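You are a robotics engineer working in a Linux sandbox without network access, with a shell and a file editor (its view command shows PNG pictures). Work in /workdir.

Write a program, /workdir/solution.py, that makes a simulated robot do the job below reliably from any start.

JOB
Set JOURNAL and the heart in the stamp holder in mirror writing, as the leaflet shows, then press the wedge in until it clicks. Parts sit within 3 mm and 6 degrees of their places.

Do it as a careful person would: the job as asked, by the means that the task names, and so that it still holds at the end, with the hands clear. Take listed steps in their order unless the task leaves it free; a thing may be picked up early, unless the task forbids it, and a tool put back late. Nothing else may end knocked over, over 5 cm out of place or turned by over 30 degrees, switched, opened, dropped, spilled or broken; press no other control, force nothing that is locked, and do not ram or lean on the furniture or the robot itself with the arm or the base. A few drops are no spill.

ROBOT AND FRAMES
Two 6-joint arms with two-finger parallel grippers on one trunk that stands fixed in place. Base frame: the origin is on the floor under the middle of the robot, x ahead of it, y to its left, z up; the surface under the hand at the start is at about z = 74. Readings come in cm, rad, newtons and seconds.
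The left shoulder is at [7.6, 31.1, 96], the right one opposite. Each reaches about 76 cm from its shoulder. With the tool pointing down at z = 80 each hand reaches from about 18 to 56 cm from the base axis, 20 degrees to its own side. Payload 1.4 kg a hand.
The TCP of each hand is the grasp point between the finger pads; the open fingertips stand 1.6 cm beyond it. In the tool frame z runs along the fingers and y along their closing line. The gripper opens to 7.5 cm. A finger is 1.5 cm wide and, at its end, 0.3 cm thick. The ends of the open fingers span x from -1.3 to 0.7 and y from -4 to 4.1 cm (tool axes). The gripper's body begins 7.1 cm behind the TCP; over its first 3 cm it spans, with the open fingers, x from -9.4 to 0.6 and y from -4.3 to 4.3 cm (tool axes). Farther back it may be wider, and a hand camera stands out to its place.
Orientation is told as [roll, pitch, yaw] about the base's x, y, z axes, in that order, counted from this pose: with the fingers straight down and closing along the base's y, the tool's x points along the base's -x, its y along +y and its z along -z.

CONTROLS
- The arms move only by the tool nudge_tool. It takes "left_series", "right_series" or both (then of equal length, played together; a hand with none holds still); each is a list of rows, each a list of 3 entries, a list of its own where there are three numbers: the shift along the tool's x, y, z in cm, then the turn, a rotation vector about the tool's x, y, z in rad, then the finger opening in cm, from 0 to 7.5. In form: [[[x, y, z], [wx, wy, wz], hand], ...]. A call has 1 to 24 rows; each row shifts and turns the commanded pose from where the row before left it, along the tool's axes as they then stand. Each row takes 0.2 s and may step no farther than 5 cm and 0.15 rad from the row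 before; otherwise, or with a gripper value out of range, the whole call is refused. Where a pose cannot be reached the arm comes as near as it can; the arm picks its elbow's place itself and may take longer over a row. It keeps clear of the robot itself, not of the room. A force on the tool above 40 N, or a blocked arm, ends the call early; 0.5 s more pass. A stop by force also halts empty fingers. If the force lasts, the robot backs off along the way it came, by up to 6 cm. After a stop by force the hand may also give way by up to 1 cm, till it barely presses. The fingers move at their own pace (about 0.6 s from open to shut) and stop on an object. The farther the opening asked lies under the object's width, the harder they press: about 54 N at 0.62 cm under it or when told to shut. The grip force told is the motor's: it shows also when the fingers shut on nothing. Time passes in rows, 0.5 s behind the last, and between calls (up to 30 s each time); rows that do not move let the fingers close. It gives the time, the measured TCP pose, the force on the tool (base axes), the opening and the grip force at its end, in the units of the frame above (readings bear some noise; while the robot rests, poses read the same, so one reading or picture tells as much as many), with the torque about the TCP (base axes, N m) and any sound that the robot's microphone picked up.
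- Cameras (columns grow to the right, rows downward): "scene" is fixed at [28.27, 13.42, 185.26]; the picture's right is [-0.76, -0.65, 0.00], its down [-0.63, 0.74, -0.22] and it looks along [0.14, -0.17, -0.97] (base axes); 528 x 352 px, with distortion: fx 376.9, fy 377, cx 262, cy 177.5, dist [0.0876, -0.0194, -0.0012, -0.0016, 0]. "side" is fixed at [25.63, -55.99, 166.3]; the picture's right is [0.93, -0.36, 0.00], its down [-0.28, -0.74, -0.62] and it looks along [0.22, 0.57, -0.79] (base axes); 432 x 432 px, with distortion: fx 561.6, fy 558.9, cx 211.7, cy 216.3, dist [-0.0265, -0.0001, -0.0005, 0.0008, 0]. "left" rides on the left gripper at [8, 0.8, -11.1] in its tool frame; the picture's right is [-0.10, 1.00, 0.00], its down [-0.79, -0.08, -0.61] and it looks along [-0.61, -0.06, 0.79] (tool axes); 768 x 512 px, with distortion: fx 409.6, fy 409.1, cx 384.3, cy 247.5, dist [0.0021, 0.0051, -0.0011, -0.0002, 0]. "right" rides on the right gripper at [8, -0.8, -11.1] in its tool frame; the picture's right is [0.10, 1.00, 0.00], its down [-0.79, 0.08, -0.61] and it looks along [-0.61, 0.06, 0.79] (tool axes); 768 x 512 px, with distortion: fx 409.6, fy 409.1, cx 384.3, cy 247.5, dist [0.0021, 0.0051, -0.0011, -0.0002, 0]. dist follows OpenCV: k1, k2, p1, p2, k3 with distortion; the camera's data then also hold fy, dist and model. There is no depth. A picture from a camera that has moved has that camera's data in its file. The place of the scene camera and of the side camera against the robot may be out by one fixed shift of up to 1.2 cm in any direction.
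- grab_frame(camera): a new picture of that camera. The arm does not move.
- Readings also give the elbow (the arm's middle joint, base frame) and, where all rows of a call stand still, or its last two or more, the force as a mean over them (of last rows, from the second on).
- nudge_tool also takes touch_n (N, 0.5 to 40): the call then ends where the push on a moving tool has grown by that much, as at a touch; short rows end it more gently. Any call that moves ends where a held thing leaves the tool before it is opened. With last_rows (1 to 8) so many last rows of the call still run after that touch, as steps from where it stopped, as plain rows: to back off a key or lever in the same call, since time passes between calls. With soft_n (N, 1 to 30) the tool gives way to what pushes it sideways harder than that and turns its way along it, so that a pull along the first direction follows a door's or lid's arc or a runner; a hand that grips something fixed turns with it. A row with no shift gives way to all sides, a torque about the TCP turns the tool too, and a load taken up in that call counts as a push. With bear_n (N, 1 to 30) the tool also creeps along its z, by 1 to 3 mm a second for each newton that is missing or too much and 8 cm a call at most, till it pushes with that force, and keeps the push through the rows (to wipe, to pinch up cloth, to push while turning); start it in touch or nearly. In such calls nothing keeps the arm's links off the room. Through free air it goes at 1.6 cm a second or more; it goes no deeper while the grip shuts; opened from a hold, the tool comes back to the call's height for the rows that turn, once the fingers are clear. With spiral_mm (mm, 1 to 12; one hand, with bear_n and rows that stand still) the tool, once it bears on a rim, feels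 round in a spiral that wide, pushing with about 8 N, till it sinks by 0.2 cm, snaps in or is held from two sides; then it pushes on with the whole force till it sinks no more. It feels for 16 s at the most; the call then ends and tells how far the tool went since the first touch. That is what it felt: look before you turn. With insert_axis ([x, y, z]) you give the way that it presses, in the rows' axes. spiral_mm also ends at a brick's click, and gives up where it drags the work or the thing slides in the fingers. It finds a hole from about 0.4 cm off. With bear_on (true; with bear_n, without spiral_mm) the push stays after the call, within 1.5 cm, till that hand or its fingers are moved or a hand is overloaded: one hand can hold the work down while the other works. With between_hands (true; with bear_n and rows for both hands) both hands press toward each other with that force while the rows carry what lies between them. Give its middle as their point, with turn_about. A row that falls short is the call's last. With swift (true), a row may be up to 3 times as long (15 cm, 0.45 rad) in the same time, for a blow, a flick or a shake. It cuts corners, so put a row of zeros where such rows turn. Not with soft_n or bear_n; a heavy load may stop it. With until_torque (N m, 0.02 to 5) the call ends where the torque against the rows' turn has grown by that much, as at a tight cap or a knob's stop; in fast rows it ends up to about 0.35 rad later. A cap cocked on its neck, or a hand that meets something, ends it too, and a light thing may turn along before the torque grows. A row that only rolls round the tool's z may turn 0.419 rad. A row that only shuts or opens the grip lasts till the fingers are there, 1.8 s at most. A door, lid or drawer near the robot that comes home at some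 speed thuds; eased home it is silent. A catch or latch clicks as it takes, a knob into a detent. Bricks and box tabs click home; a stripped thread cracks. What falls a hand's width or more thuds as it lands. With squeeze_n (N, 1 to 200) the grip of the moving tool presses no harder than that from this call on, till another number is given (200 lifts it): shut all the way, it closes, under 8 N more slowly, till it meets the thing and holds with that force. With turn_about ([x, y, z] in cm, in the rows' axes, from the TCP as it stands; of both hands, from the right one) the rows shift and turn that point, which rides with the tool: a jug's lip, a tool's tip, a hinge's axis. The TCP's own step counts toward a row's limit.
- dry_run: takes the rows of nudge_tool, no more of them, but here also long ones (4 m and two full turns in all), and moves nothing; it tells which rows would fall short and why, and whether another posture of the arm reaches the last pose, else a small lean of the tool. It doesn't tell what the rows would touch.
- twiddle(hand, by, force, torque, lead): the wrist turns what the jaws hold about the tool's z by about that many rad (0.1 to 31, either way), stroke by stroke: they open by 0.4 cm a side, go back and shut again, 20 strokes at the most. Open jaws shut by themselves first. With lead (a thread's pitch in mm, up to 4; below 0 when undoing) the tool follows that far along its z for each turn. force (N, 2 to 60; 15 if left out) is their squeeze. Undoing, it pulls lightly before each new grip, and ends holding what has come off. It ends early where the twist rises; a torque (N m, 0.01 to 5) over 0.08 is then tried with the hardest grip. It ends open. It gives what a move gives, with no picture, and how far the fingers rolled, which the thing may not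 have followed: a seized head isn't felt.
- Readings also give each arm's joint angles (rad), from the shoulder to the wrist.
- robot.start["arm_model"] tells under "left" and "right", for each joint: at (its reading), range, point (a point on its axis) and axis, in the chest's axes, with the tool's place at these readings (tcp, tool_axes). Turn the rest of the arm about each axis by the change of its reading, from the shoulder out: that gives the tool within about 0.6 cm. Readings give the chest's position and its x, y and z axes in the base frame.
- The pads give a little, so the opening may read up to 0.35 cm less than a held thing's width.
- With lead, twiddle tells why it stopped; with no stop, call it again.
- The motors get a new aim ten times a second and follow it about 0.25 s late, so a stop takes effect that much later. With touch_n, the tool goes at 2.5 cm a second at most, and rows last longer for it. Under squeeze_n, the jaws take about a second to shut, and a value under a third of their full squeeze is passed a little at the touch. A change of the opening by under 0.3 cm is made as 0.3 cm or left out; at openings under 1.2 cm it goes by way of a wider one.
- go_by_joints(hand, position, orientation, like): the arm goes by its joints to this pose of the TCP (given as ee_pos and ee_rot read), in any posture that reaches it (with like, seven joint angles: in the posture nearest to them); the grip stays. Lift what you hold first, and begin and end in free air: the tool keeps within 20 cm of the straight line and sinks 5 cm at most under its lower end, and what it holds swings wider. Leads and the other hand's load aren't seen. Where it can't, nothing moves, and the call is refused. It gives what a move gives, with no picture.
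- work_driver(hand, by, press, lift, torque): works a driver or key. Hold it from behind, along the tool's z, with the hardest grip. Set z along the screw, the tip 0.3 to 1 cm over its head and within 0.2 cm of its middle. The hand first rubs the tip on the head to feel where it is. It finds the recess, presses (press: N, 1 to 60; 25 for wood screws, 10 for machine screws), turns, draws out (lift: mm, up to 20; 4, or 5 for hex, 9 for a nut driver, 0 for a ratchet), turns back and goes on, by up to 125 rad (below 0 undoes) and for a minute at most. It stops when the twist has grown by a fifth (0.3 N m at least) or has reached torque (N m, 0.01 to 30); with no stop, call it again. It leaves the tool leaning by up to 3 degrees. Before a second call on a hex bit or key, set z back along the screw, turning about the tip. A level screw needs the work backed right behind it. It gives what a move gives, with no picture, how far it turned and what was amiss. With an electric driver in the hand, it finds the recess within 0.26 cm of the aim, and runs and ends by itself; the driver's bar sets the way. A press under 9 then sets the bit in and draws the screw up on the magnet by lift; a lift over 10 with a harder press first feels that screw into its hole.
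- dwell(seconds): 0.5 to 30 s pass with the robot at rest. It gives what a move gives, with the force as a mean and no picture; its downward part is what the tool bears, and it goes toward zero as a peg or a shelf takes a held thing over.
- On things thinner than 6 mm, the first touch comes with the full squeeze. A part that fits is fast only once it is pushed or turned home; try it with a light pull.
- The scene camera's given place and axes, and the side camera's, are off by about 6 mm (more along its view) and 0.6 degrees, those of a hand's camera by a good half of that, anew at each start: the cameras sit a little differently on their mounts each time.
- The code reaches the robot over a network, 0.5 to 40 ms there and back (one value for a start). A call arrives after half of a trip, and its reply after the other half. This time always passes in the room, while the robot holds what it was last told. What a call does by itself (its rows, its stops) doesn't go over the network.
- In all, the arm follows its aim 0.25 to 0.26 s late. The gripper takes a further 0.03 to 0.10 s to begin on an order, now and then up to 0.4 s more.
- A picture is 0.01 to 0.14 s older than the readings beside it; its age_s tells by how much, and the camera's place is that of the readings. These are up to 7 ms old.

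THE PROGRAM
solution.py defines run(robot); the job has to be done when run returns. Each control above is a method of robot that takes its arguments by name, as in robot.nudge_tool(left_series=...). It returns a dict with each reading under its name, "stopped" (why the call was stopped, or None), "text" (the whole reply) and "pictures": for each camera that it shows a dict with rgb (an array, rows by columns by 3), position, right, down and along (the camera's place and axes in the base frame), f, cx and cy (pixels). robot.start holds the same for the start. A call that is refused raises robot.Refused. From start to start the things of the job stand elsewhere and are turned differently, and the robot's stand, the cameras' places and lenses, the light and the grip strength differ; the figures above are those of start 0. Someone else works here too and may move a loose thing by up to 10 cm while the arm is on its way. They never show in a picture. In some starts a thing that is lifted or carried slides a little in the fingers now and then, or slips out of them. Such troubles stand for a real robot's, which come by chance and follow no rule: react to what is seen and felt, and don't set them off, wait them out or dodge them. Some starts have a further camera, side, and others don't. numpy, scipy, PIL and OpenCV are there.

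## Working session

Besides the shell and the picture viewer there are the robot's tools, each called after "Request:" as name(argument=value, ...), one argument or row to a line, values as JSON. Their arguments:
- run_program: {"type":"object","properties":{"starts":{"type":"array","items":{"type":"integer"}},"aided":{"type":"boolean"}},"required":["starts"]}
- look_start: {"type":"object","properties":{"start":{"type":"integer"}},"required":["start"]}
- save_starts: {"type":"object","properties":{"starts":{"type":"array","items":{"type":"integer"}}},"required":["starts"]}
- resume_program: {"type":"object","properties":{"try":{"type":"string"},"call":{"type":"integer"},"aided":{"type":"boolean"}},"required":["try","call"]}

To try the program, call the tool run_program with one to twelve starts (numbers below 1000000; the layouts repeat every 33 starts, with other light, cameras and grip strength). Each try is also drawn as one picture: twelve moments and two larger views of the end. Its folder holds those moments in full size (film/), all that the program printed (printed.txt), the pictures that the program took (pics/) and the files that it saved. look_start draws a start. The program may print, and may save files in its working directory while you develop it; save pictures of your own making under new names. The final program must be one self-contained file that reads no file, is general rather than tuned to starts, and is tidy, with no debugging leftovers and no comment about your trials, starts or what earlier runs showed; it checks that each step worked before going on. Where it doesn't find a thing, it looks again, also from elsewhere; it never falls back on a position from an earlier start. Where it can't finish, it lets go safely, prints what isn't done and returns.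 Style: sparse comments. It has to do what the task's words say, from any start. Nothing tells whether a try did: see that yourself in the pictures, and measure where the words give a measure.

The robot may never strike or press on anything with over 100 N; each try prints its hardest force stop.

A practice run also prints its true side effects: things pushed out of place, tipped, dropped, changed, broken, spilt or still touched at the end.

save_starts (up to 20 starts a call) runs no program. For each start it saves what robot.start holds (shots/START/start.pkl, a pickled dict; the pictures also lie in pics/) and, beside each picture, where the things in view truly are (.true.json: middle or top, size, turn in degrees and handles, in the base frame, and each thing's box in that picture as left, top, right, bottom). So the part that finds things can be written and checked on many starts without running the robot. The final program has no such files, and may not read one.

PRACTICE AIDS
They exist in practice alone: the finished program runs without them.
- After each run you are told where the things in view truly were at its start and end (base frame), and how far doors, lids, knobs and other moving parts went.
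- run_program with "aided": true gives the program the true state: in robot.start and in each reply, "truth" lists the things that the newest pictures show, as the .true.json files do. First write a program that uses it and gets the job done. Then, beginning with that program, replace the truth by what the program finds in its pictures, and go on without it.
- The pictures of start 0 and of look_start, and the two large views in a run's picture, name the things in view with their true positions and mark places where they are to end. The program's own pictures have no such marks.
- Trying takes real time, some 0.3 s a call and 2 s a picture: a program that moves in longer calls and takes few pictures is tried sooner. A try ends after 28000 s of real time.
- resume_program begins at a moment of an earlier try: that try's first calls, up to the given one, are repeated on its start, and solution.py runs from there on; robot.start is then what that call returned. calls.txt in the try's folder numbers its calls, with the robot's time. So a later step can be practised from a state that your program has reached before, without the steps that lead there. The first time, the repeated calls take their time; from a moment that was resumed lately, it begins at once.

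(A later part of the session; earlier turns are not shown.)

```bash
cd /workdir && ls && wc -l src/*.py && cat src/p1.py | cut -c1-200 && cat src/p2.py
```

```text
dev
pics
runs
shots
solution.py
src
start0
tmp
   90 src/p1.py
  497 src/p2.py
  313 src/p3.py
  245 src/p4.py
  547 src/p5.py
 1692 total
"""Sets JOURNAL and the heart in the stamp holder and locks them with the wedge.

Units are cm, rad and N; poses are 4 x 4 matrices. The holder is first put where both
hands reach it upright. The hand cameras find every part and correct the arms' readings.
"""
import contextlib
import copy
import itertools
import re

import cv2
import numpy as np
from scipy.spatial.transform import Rotation

TABLE, TRAY, SAFE = 74.0, 74.4, 78.4
ZONE = np.array([[18.0, -52.0], [78.0, 52.0]])
WORK = np.array([30.5, 2.0])
TRUNK = 17.2

# The holder's red end is at its +x. Blocks stand in it with their axes along its axes.
HALF_LENGTH, HALF_WIDTH, RIM = 8.2, 1.82, 2.1
SLOT_END, SLOT_SIDE, FLOOR = 7.0, 1.02, 1.0
DEPTH, FACE = 1.8, 2.45
WIDTHS = {'J': 1.20, 'O': 1.72, 'U': 1.59, 'R': 1.63, 'N': 1.68, 'A': 1.57, 'L': 1.45,
          'heart': 1.52, 'E': 1.48, 'S': 1.30, 'T': 1.40}
LINE = ['J', 'O', 'U', 'R', 'N', 'A', 'L', 'heart']

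# The mirrored faces from above, in the order of WIDTHS, 0.08 cm a cell.
FACES = """
.................. ........--........ .................. ..................
....-+++++-....... ....--++++++--.... .--+++-..--++++-.. .....--++++++++-..
...--+###+-....... ...-+#++-++##+-... ..-+++-..-++##+-.. ....-++++++###+--.
....-+###-........ ..-+##--.--+##+-.. ..-++-....-+##+-.. ...-+##+--+###+-..
....-+###-........ .-+##+-....-###-.. ..-++-....-+##+-.. ...-###+---+##+-..
....-+###-........ .-###+.....-+##+.. ..-++-....-+##+-.. ...-###----+##+-..
....-+###-........ .+###-.....-+##+-. ..-++-....-+##+-.. ...-+##+---+##+-..
....-+###-........ .+###-.....-+###-. ..-++-....-+##+-.. ...-+##++-++##+-..
....-+###-........ .+###-.....-+###-. ..-++-....-+##+-.. ....-+###+####+-..
.....+###-........ .+###-.....-+###-. ..-++-....-+##+-.. ....-+####+###+-..
.....+###-........ .-###+.....-+##+.. ..-++-....-+##+-.. ....-+##+++###+-..
.....-###-........ .-+##+.....-###+.. ...++--...-+##+... ...-+###+--+##+-..
.....-###-.-+-.... ..+##+-...-+##+-.. ...-++----+###-... ...-+##+---+##+-..
.....-+##+-++-.... ..-+##+---++#+-... ...-+++--++##+-... .--+##+----+##+-..
......-+##+#+-.... ...--++++++++-.... ....--+++++++-.... .-++#+----++##+-..
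.......--+++-..... .....-------...... ......------...... .------..-------..

.................. .................. .................. .....-......-.....
.-++++-...-+++++-. .......+++-....... ........-++++++-.. ..--+++----+++-...
.--##+-..-+###+-.. ......-+##+-...... ........--+###+-.. .--+###++++###+--.
..-++-...-####+... ......-####+...... .........-+###-... .-+############+-.
..-++-.--#####+... .....-+####+-..... ..........+###-... .-##############-.
..-++---+#####+... .....-####+#-..... ..........+###-... .-##############-.
..-++--+###++#+... .....+###++++-.... ..........-###-... .-+############+-.
..-+#++###+--#+... ....-+###+-++-.... ..........-###-... .-+############+-.
..-+#+###+---#+... ....-###++-+#+.... ..........-###-... ..-+##########+-..
..-+#####-..-#+... ...-+####+++#+-... ..........-###-... ...-+########+-...
...+####-...-#+... ...-+###++++##-... .-.-......+###-... ....-+######+-....
...+###+....-#+... ...+###+----+#+... .--+-.....+###-... .....-++###+-.....
...+##+-....-#+... ..-+###------++-.. .--++-...-+###-... ......-++#+-......
...+#+-.....-#+-.. .--###+--...-+#-.. .--+#+----+###+-.. .......-++-.......
...++-.....-+#++-. .-+####+-...-+#+-. .--+##++++####+-.. ........--........
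...--......-----.. .--++++-....--+--. .-.-------------.. ..................

.................. .......---........ ....-----------...
....+++++++++++-.. .....-+++++--..... ..-++++++++++++-..
...-+#++++####+-.. ....-++++++++-.... ..+#+++####+++#+..
...-++----+###-... ....-++---+##-.... ..++--++###+--++..
...-+-----+###-... ....-+----+##+.... ..++---+##+---++..
....------+##+-... .....----++##+.... ..--.--+##+-..--..
.....-+---+##+-... .....--++####+.... ......-+##+-......
.....-#+++###+-... ....--+#####+-.... ......-+##+-......
.....-##+####+-... ....-+#####+-..... ......-+##+-......
.....-++--+##+-... ...-+###++---..... ......-+##+-......
.....-----+##+-... ...-+##+---.--.... ......-+##+-......
...--....-+##+-... ...-+#+--..--+.... ......-+##+-......
..-+-....-+###-... ...-+#+--..-++-... ......-+##+-......
..-++-----+###-... ....-+++---+++-... .....--+##+-......
...+#+++++####+-.. .....-+++++++-.... .....-++##++-.....
...-------------.. ......-------..... .....---+----.....
"""

# Outline of a finger in the tool frame, y from its inner face.
FINGER = np.array([[-3.596, 0.135, -1.781], [-1.732, 0.007, 0.268], [-0.466, 0.008, 1.679],
                   [0.586, 0.013, 1.687], [0.632, 0.276, 1.699], [0.643, 0.754, -1.05],
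                   [0.665, 2.345, -4.912]])
TIP, PAD = 1.69, np.array([-0.1, 0, 1.0])
BULK = np.array([[x, side * y, z] for side in (-1, 1) for x, y, z in (
    (-9.4, 4.3, -7.1), (-9.4, 4.3, -10.1), (0.7, 6.0, -5.0), (9.7, 3.0, -9.8), (9.7, 1.0, -9.8),
    (11.1, 3.0, -11.6), (11.1, 1.0, -11.6))])
DOWN = np.diag([-1.0, 1.0, -1.0, 1.0])


class Failure(Exception):
    pass


def frame(place=(0, 0, 0), turn=(0, 0, 0)):
    T = np.eye(4)
    T[:3, :3] = cv2.Rodrigues(np.array(turn, float))[0]
    T[:3, 3] = place
    return T


def flat(x, y, z, yaw):
    return frame((x, y, z), (0, 0, yaw))


def invert(T):
    out = np.eye(4)
    out[:3, :3] = T[:3, :3].T
    out[:3, 3] = -T[:3, 3] @ T[:3, :3]
    return out


def apply(T, points):
    return np.asarray(points, float) @ T[:3, :3].T + T[:3, 3]


def rotvec(R):
    return cv2.Rodrigues(np.ascontiguousarray(R[:3, :3]))[0].ravel()


def offset(A, B):
    """Shift and turn, along the outer axes, that take B to A."""
    return np.concatenate([A[:3, 3] - B[:3, 3], rotvec(A[:3, :3] @ B[:3, :3].T)])


def displaced(T, by):
    out = frame(turn=by[3:] if len(by) > 3 else (0, 0, 0)) @ T
    out[:3, 3] = T[:3, 3] + by[:3]
    return out


def raised(T, by):
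    return displaced(T, (0, 0, by))


def heading(T):
    return np.arctan2(T[1, 0], T[0, 0])


def wrap(angle):
    return (angle + np.pi) % (2 * np.pi) - np.pi


def variances(*sigmas):
    return np.diag(np.square(sigmas))


UPPER, FORE, KINK, WRIST = 26.4, np.hypot(24.5, 6.0), np.arctan2(6.0, 24.5), 7.4
GRIPPER = np.array([4.4, 0.0, 16.63])
FLANGE = np.array([[0.0, 0, 1], [0, 1, 0], [-1, 0, 0]])
LOW = np.array([-2.4, -1.45, 0.5, -1.48, -1.48, -2.0])
HIGH = np.array([2.4, 2.0, 2.9, 1.48, 1.48, 2.0])


def forward(base, joints):
    swing, shoulder, elbow, wrist, side, roll = joints
    fore = shoulder + elbow - np.pi / 2
    pitch = fore + wrist
    out = 2 + UPPER * np.sin(shoulder) + FORE * np.cos(fore - KINK) + WRIST * np.cos(pitch)
    up = UPPER * np.cos(shoulder) - FORE * np.sin(fore - KINK) - WRIST * np.sin(pitch)
    T = (frame(turn=(0, 0, swing)) @ frame((out, 0, up), (0, pitch, 0))
         @ frame(turn=(0, 0, side)) @ frame(turn=(roll, 0, 0)))
    T[:3, :3] = T[:3, :3] @ FLANGE
    T[:3, 3] += base + T[:3, :3] @ GRIPPER
    return T


def backward(base, T):
    """Joint angles for a tool pose; beyond reach the elbow comes out straight."""
    x, y, up = T[:3, 3] - T[:3, :3] @ GRIPPER - base
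    swing = np.arctan2(y, x)
    N = frame(turn=(0, 0, -swing))[:3, :3] @ T[:3, :3] @ FLANGE.T
    pitch = np.arctan2(-N[2, 0], N[0, 0])
    out, up = np.hypot(x, y) - 2 - WRIST * np.cos(pitch), up + WRIST * np.sin(pitch)
    cosine = (out ** 2 + up ** 2 - UPPER ** 2 - FORE ** 2) / (2 * UPPER * FORE)
    bend = np.arccos(min(1.0, max(-1.0, cosine)))
    shoulder = np.arctan2(out, up) - np.arctan2(FORE * np.sin(bend), UPPER + FORE * np.cos(bend))
    elbow = bend + KINK
    return np.array([swing, shoulder, elbow, pitch - shoulder - elbow + np.pi / 2,
                     np.arcsin(min(1.0, max(-1.0, N[1, 0]))), np.arctan2(-N[1, 2], N[1, 1])])


def droop(joints):
    """How far the wrist's joints give way, unread, to the gripper's weight."""
    return np.array([0, 0, 0, 0.026 * np.sin(joints[1:4].sum()), -0.014 * joints[4], 0])


def ring(x, y, z):
    corners = [(-x, -y, z), (x, -y, z), (x, y, z), (-x, y, z)]
    return [(corners[k - 1], corners[k]) for k in range(4)]


def posts(x, y, low, high):
    return [((i * x, j * y, low), (i * x, j * y, high)) for i in (-1, 1) for j in (-1, 1)]


class Thing:
    """A part with its visible edges and solid boxes, the origin under its middle."""

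    def __init__(self, name, size, edges, boxes, spots=None, shades=None):
        self.name, self.size = name, np.array(size)
        self.spots, self.shades = spots, shades
        self.edges, self.boxes = np.array(edges, float), np.array(boxes, float)
        self.corners = np.unique(self.edges.reshape(-1, 3), axis=0)
        # Its pose in the base frame; its actual and its due pose in the holder's.
        self.pose = self.seat = self.home = None
        self.seen = -1

    def middle(self, pose=None):
        return apply(self.pose if pose is None else pose, (0, 0, self.size[2] / 2))

    def gap(self, points):
        local = apply(invert(self.pose), points)[:, None]
        return np.maximum(self.boxes[:, 0] - local, local - self.boxes[:, 1]).max(2).min(initial=99)


def read_faces():
    banks = [[row.split() for row in bank.split('\n')] for bank in FACES.strip().split('\n\n')]
    return [np.float32([['#+-.'.index(c) for c in row[k]] for row in bank])
            for bank in banks for k in range(len(bank[0]))]


def make_things():
    L, W, e, s = HALF_LENGTH - 0.015, HALF_WIDTH - 0.015, SLOT_END, SLOT_SIDE
    things = [Thing('holder', (2 * L, 2 * W, RIM),
                    ring(L, W, 0) + ring(L, W, RIM) + posts(L, W, 0, RIM) + ring(e, s, RIM)
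                    + ring(e, s, FLOOR) + posts(e, s, FLOOR, RIM),
                    [[(-L, -W, 0), (L, W, FLOOR)], [(-L, -W, 0), (L, -s, RIM)],
                     [(-L, s, 0), (L, W, RIM)], [(-L, -W, 0), (-e, W, RIM)],
                     [(e, -W, 0), (L, W, RIM)]])]
    y = DEPTH / 2 - 0.016
    spots = np.array([[0.08 * (column - 8.5), 0.08 * (7.5 - row), FACE]
                      for row in range(16) for column in range(18)])
    for (name, width), face in zip(WIDTHS.items(), read_faces()):
        x = width / 2 - 0.017
        on = np.abs(spots[:, 0]) < x - 0.08
        things.append(Thing(name, (width, DEPTH, 2.5),
                            ring(x, y, 0) + posts(x, y, 0, 2.25) + ring(x - 0.02, y - 0.02, 2.37),
                            [[(-x, -y, 0), (x, y, 2.25)]], spots[on], face.ravel()[on]))
    x, y, foot, knee, top = 0.675, 0.872, 0.37, 0.66, 2.17
    slopes = [((i * foot, j * y, 0), (i * x, j * y, knee)) for i in (-1, 1) for j in (-1, 1)]
    spots = np.array([[i / 15, j / 6, top] for i in range(-15, 16) for j in range(-7, 8)])
    things.append(Thing('wedge', (1.4, DEPTH, 2.2),
                        ring(x, y, top) + posts(x, y, knee, top) + ring(x, y, knee)[::2]
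                        + ring(foot, y, 0) + slopes,
                        [[(-x, -y, knee), (x, y, top)], [(-foot, -y, 0), (foot, y, top)]],
                        spots, np.float32((np.abs(spots[:, :2]) > (x, y)).any(1))))
    things, end = {thing.name: thing for thing in things}, SLOT_END
    for name in LINE:
        things[name].home = frame((end - WIDTHS[name] / 2, 0, FLOOR))
        end -= WIDTHS[name]
    things['wedge'].home = frame(((end - SLOT_END) / 2, 0, FLOOR))
    return things


def blur(image, sigma):
    return cv2.GaussianBlur(image.astype(np.float32), (0, 0), sigma)


def blobs(mask, scale):
    """Middle and area of each patch in a plan of the table."""
    _, _, stats, middles = cv2.connectedComponentsWithStats(mask.astype(np.uint8))
    return [(ZONE[0] + middle / scale, area / scale ** 2)
            for middle, area in zip(middles[1:], stats[1:, cv2.CC_STAT_AREA])]


def read_plan(plan, scale, points):
    cells = np.round((points[..., :2] - ZONE[0]) * scale).astype(int)
    inside = ((cells >= 0) & (cells < plan.shape[::-1])).all(-1)
    cells = cells * inside[..., None]
    return plan[cells[..., 1], cells[..., 0]] * inside


class Picture:
    """An undistorted picture; its colours are told against the table's blue."""

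    def __init__(self, data, tint=None):
        self.K = np.array([[data['f'], 0, data['cx']], [0, data.get('fy', data['f']), data['cy']],
                           [0, 0, 1]])
        rgb = np.asarray(data['rgb'], np.float32)
        maps = cv2.initUndistortRectifyMap(self.K, np.array(data.get('dist', [0] * 5), float), None,
                                           self.K, rgb.shape[1::-1], cv2.CV_32FC1)
        rgb = cv2.remap(rgb, *maps, cv2.INTER_CUBIC, borderMode=cv2.BORDER_REPLICATE)
        self.rgb = blur(np.maximum(rgb, 0), 0.7)
        self.pose = frame(data['position'])
        axes = np.array([data['right'], data['down'], data['along']]).T
        self.pose[:3, :3] = Rotation.from_matrix(axes).as_matrix()
        self.covered = np.zeros(rgb.shape[:2], bool)

        logs = np.log(blur(self.rgb, 0.7) + 4)
        cool = logs[..., 2] - logs[..., 0]
        lit = logs[..., 1] > np.percentile(logs[..., 1], 90) - 0.8
        self.tint = np.percentile(cool[lit], 90) if tint is None else tint
        table = lit & (cool > min(self.tint, np.percentile(cool[lit], 99)) - 0.06)
        logs -= np.median(logs[table], axis=0)
        self.light = logs[..., 1]
        red, blue = logs[..., 0] - self.light, logs[..., 2] - self.light
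        self.warmth = red - blue
        self.blue = (self.warmth < 0.19) & (self.light > -1.0)
        self.warm = self.warmth > 0.6
        self.pink = (red > 0.4) & (red < 0.78) & (red + blue > 0.13) & (self.light > -0.8)
        self.red = red > 0.7

    def project(self, points):
        local = apply(invert(self.pose), points) @ self.K.T
        return local[..., :2] / np.maximum(local[..., 2:], 0.5)

    def cover(self, points, margin=4):
        mask = np.zeros(self.covered.shape, np.uint8)
        cv2.fillConvexPoly(mask, cv2.convexHull(self.project(points).round().astype(np.int32)), 1)
        self.covered |= cv2.dilate(mask, np.ones((2 * margin + 1,) * 2, np.uint8)) > 0

    def shows(self, points):
        uv = self.project(points)
        shown = ((uv > 4) & (uv < np.array(self.covered.shape[::-1]) - 5)).all(1)
        shown[shown] = ~self.covered[uv[shown, 1].astype(int), uv[shown, 0].astype(int)]
        return shown

    def plan(self, image, height, scale):
        """The image laid onto a level plane over the table, with scale cells a cm."""
        cell = np.array([[1 / scale, 0, ZONE[0, 0]], [0, 1 / scale, ZONE[0, 1]],
                         [0, 0, height], [0, 0, 1]])
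        warp = self.K @ (invert(self.pose) @ cell)[:3]
        size = ((ZONE[1] - ZONE[0]) * scale).astype(int)
        plan = cv2.warpPerspective(np.asarray(image, np.float32), warp, tuple(map(int, size)),
                                   flags=cv2.INTER_LINEAR | cv2.WARP_INVERSE_MAP)
        ahead = warp[2, 0] * np.arange(size[0]) + warp[2, 1] * np.arange(size[1])[:, None]
        return plan * (ahead + warp[2, 2] > 3)

    def pixels(self, mask, points):
        uv = self.project(points[self.shows(points)]).round().astype(int)
        return mask[uv[:, 1], uv[:, 0]]

    def share(self, mask, points):
        pixels = self.pixels(mask, points)
        return pixels.sum() / max(1, len(pixels))

    def likeness(self, thing, pose):
        """How well the thing's top at this pose agrees with the picture."""
        points = apply(pose, thing.spots)
        shown = self.shows(points)
        if shown.mean() < 0.4 or thing.shades[shown].std() < 0.1:
            return 0.0
        at = np.float32(self.project(points[shown]))[None]
        seen = cv2.remap(self.light, at, None, cv2.INTER_LINEAR)[0]
        return float(np.nan_to_num(np.corrcoef(seen, thing.shades[shown])[0, 1]))

    def probe(self, image, points, along, reach, face):
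        """The strongest edge across each model point: normal, distance in px, strength.

        In a one-channel image only steps up along the normal count. At the rim of a
        block's face, inward steps down in red do not: they belong to its dark mark.
        """
        uv = self.project(points)
        tangent = self.project(points + 1e-3 * along) - uv
        tangent /= np.linalg.norm(tangent, axis=1, keepdims=True) + 1e-12
        normal = tangent[:, ::-1] * (1, -1)
        steps = np.arange(-reach - 1, reach + 1.01, 0.5)
        profile = 0
        for beside in (-1, 0, 1):
            at = (uv + beside * tangent)[:, None] + normal[:, None] * steps[:, None]
            profile = profile + cv2.remap(image, at.astype(np.float32), None, cv2.INTER_LINEAR,
                                          borderMode=cv2.BORDER_REPLICATE) / 3
        slope = profile[:, 2:] - profile[:, :-2]
        if image.ndim == 3:
            slope = np.linalg.norm(slope, axis=2) + 2 * face[:, None] * np.minimum(slope[..., 0], 0)
        slope = np.maximum(slope, 0)
        peak = np.clip(slope.argmax(1), 1, slope.shape[1] - 2)
        a, b, c = (slope[np.arange(len(uv)), peak + k] for k in (-1, 0, 1))
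        between = np.clip(0.5 * (a - c) / np.minimum(a - 2 * b + c, -1e-6), -1, 1)
        strength = np.clip((b - 2.5) / 12, 0, 1) * (b >= a) * (b >= c)
        apart = uv[None] - uv[:, None]
        across = np.abs((apart * normal[:, None]).sum(2))
        crowded = ((across > 0.4) & (across < 2.5) & (np.abs(tangent @ tangent.T) > 0.9)
                   & (np.abs((apart * tangent[:, None]).sum(2)) < 6)).any(1)
        return normal, steps[peak + 1] + between / 2, strength * np.where(crowded, 0.2, 1)


def sample(edges, spacing):
    counts = np.maximum(1, np.linalg.norm(edges[:, 1] - edges[:, 0], axis=1) // spacing).astype(int)
    parts = np.concatenate([(np.arange(n) + 1) / (n + 1) for n in counts])
    edges = np.repeat(edges, counts, axis=0)
    along = edges[:, 1] - edges[:, 0]
    return edges[:, 0] + parts[:, None] * along, along


def hidden(points, eye, thing, pose, slack):
    points, eye = apply(invert(pose), points), apply(invert(pose), eye)
    rays = eye - points
    rays = np.where(np.abs(rays) < 1e-9, 1e-9, rays)[:, None]
    a = (thing.boxes[:, 0] - slack - points[:, None]) / rays
    b = (thing.boxes[:, 1] + slack - points[:, None]) / rays
    enter, leave = np.minimum(a, b).max(2), np.maximum(a, b).min(2)
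    return ((enter < leave) & (leave > 0) & (enter < 1)).any(1)


class Fit:
    """A pose that is pulled, step by step, onto the edges in a picture."""

    def __init__(self, picture, pose, doubt):
        self.picture, self.guess, self.pose = picture, pose, pose
        self.prior = np.linalg.inv(doubt)
        self.quality, self.count, self.blind = 0.0, 0, np.zeros(3)
        self.information, self.pull = np.zeros((6, 6)), np.zeros(6)

    def step(self, image, points, along, reach):
        self.quality, self.count = 0.0, len(points)
        self.along, self.agree = along, np.zeros(len(points), bool)
        if self.count < 6:
            return
        picture = self.picture
        face = apply(invert(self.pose), points)[:, 2] > 2.3
        normal, distance, strength = picture.probe(image, points, along, reach, face)
        local = apply(invert(picture.pose), points)
        self.aside = np.mean((local[:, :2] ** 2).sum(1) / local[:, 2] ** 2)
        slope = normal * picture.K[0, 0] / local[:, 2:]
        slope = np.c_[slope, -(slope * local[:, :2]).sum(1) / local[:, 2]] @ picture.pose[:3, :3].T
        J = np.c_[slope, np.cross(points - self.pose[:3, 3], slope)]
        strayed, move = offset(self.pose, self.guess), np.zeros(6)
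        for sigma in np.maximum(0.35, reach * np.array([0.6, 0.4, 0.25, 0.17, 0.17])):
            weight = strength / (sigma ** 2 + (distance - J @ move) ** 2)
            self.information = J.T @ (J * weight[:, None])
            move = np.linalg.solve(self.information + self.prior,
                                   J.T @ (weight * distance) - self.prior @ strayed)
        left = distance - J @ move
        self.pull = J.T @ (weight * left)
        self.pose = displaced(self.pose, move)
        self.agree = (np.abs(left) < 0.9) & (strength > 0.15)
        self.quality = self.agree.mean()

    def visible(self, points, others, slack=0.08):
        shown = self.picture.shows(points)
        for other, pose in others:
            shown &= ~hidden(points, self.picture.pose[:3, 3], other, pose, slack)
        return shown

    def silhouette(self, thing):
        corners = apply(self.pose, thing.corners)
        hull = cv2.convexHull(self.picture.project(corners).astype(np.float32),
                              returnPoints=False).ravel()
        edges = np.stack([corners[hull], corners[np.roll(hull, -1)]], axis=1)
        return sample(edges, 0.2 + thing.size[0] / 60)

    def contrast(self, thing, outside, shifts):
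        """How much brighter the image is beyond the silhouette than within, for each shift."""
        picture = self.picture
        points, along = self.silhouette(thing)
        out = np.cross(along, points - picture.pose[:3, 3])
        out *= 0.22 / np.linalg.norm(out, axis=1, keepdims=True)
        places = points + np.array(shifts)[:, None]
        beyond, within = (cv2.remap(np.where(picture.covered, np.nan, outside),
                                    np.float32(picture.project(places + side * out)), None,
                                    cv2.INTER_NEAREST, borderValue=np.nan) for side in (1, -1))
        return np.nansum(beyond - within, axis=1) / (np.isfinite(beyond - within).sum(1) + 20)

    def outline(self, thing, outside, reaches, others=()):
        """Fits the silhouette; the image 'outside' is brighter beyond the thing."""
        for reach in reaches:
            points, along = self.silhouette(thing)
            shown = self.visible(points, others)
            self.step(outside, points[shown], along[shown], reach)
        return self

    def edges(self, thing, reaches, others=()):
        eye = self.picture.pose[:3, 3]
        for reach in reaches:
            points, along = sample(apply(self.pose, thing.edges), 0.2 + thing.size[0] / 130)
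            shown = self.visible(points, others) & ~hidden(points, eye, thing, self.pose, -0.02)
            self.step(self.picture.rgb, points[shown], along[shown], reach)
        return self

    def moved(self, pose):
        fit = copy.copy(self)
        fit.pose = pose
        return fit

    def resting(self):
        """The fitted pose with the guess's height and tilt."""
        return displaced(self.guess, offset(self.pose, self.guess) * (1, 1, 0, 0, 0, 1))

    def strain(self):
        """How far the fit has left the guess's height and tilt, in variances."""
        strayed = offset(self.pose, self.guess)
        return strayed[2:5] @ np.linalg.solve(np.linalg.inv(self.prior)[2:5, 2:5], strayed[2:5])

    def measurement(self, thing):
        """The pose that the picture alone gives, with its covariance, wider near the border."""
        pinned = np.r_[self.blind, 0, 0, 0] * 3
        cover = np.linalg.inv(self.information + np.diag([0.3, 0.3, 0.3, 30, 30, 30])
                              + np.outer(pinned, pinned))
        ray = self.pose[:3, 3] - self.picture.pose[:3, 3]
        usual = {'holder': (0.015, 0.005, 0.004, 0.002), 'wedge': (0.015, 0.04, 0.06, 0.02)}.get(
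            thing.name, (0.015, 0.015, 0.03, 0.01))
        place, depth, tilt, yaw = np.hypot(usual, self.aside * np.array([0.2, 0.03, 0.025, 0.015]))
        floor = variances(place, place, place, tilt, tilt, yaw)
        floor[:3, :3] += np.outer(ray, ray) * depth ** 2 + np.outer(self.blind, self.blind)
        return displaced(self.pose, cover @ self.pull), cover + floor


class Reader:
    """Finds and names the blocks by the marks on their faces."""
    SCALE, HALF, TURNS = 14, 14, 36

    def __init__(self):
        y, x = np.mgrid[-self.HALF:self.HALF + 1, -self.HALF:self.HALF + 1] / self.SCALE
        marks, masks = [], []
        for face, width in zip(read_faces(), WIDTHS.values()):
            for yaw in np.arange(self.TURNS) * 2 * np.pi / self.TURNS:
                u, v = x * np.cos(yaw) + y * np.sin(yaw), y * np.cos(yaw) - x * np.sin(yaw)
                mark = cv2.remap(face, np.float32(8.5 + u / 0.08), np.float32(7.5 - v / 0.08),
                                 cv2.INTER_LINEAR, borderValue=3)
                mask = (np.abs(u) < width / 2 - 0.1) & (np.abs(v) < DEPTH / 2 - 0.12)
                mark = (mark - mark[mask].mean()) * mask
                marks.append(mark.ravel() / np.linalg.norm(mark))
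                masks.append(mask.ravel())
        self.marks, self.masks = np.float32(marks).T, np.float32(masks).T

    def read(self, picture, height):
        """Name, place, yaw and likeness of each face near that height."""
        scale, half = self.SCALE, self.HALF
        pink = blur(picture.plan(picture.pink & ~picture.covered, height, scale), 0.55 * scale)
        top = cv2.dilate(pink, np.ones((scale + 1,) * 2, np.uint8))
        rows, columns = np.nonzero(((pink > 0.14) & (pink > 0.72 * top))[half:-half, half:-half])
        places = ZONE[0] + (np.c_[columns, rows] + half) / scale
        rays = np.c_[places, np.full(len(places), height)] - picture.pose[:3, 3]
        ranges = np.linalg.norm(rays, axis=1)
        disc = cv2.getStructuringElement(cv2.MORPH_ELLIPSE, (2 * scale + 3,) * 2)
        whole = cv2.erode(np.uint8(picture.plan(~picture.covered, height, scale) > 0.5), disc)
        sharp = picture.K[0, 0] * -rays[:, 2] / ranges ** 2 > 5.5
        usable = np.flatnonzero(sharp & picture.shows(rays + picture.pose[:3, 3]))
        usable = usable[np.argsort(ranges[usable])[:9000]]
        rows, columns, places = rows[usable], columns[usable], places[usable]
        if not len(places):
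            return []
        patches = np.lib.stride_tricks.sliding_window_view(
            np.float32(picture.plan(picture.rgb[..., 0], height, scale)), (2 * half + 1,) * 2)
        patches = patches[rows, columns].reshape(len(rows), -1)
        patches -= patches.mean(1, keepdims=True)
        area = self.masks.sum(0)
        spread = patches ** 2 @ self.masks - (patches @ self.masks) ** 2 / area
        likeness = patches @ self.marks / np.sqrt(np.maximum(spread, 0) + 20 * area)
        likeness *= (area / area.max()) ** 0.15
        likeness = likeness.reshape(len(rows), len(WIDTHS), self.TURNS)
        found = []
        while likeness.max() > 0.79:
            at, k, turn = np.unravel_index(likeness.argmax(), likeness.shape)
            if whole[rows[at] + half, columns[at] + half]:
                found.append((list(WIDTHS)[k], places[at], turn * 2 * np.pi / self.TURNS,
                              likeness[at, k, turn]))
                likeness[:, k] = 0
            likeness[np.linalg.norm(places - places[at], axis=1) < 1.1] = 0
        return found


def spot_holder(picture):
    """Poses at which a brown bar with a red end lies on the blue table."""
    scale, height = 4, TABLE + 1.7
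    clear = ~picture.covered
    shown, warm, blue = (picture.plan(mask, height, scale)
                         for mask in (clear, picture.warm & clear, picture.blue & clear))
    along = np.linspace(-15, 0, 31)
    body = np.array([[x, y, 0] for x in along for y in (-1.3, 0, 1.3)])
    around = np.array([[x, y, 0] for x in along for y in (-3.6, 3.6)])
    found = []
    for end, area in blobs(picture.plan(picture.red & clear, TABLE + RIM, scale) > 0.5, scale):
        if 0.6 < area < 14:
            poses = [flat(*end, TABLE, yaw) for yaw in np.arange(0, 2 * np.pi, 0.04)]
            inner, outer = (np.array([apply(T, points) for T in poses]) for points in (body, around))
            brown = read_plan(warm, scale, inner).sum(1) / (read_plan(shown, scale, inner).sum(1) + 12)
            free = read_plan(blue, scale, outer).sum(1) / (read_plan(shown, scale, outer).sum(1) + 4)
            best = np.argmax(brown + 0.3 * free)
            if brown[best] > 0.6 and free[best] > 0.3:
                found.append(poses[best] @ frame((-(HALF_LENGTH + SLOT_END) / 2, 0, 0)))
    return found


def spot_wedge(picture):
    """Places of small grey patches that are darker than what lies around them."""
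    scale, height = 6, TRAY + 1.2
    shade = picture.plan(np.where(picture.covered, 0, picture.light + 3), height, scale)
    around = cv2.morphologyEx(np.float32(shade), cv2.MORPH_CLOSE, np.ones((5 * scale + 1,) * 2))
    grey = picture.plan((picture.warmth < 0.55) & ~picture.covered, height, scale) > 0.5
    dark = np.uint8(grey & (shade < 2.5) & (around - shade > 0.4))
    dark = cv2.morphologyEx(dark, cv2.MORPH_OPEN, cv2.getStructuringElement(cv2.MORPH_ELLIPSE, (7, 7)))
    return [place for place, area in blobs(dark, scale) if 2.0 < area < 18]
```

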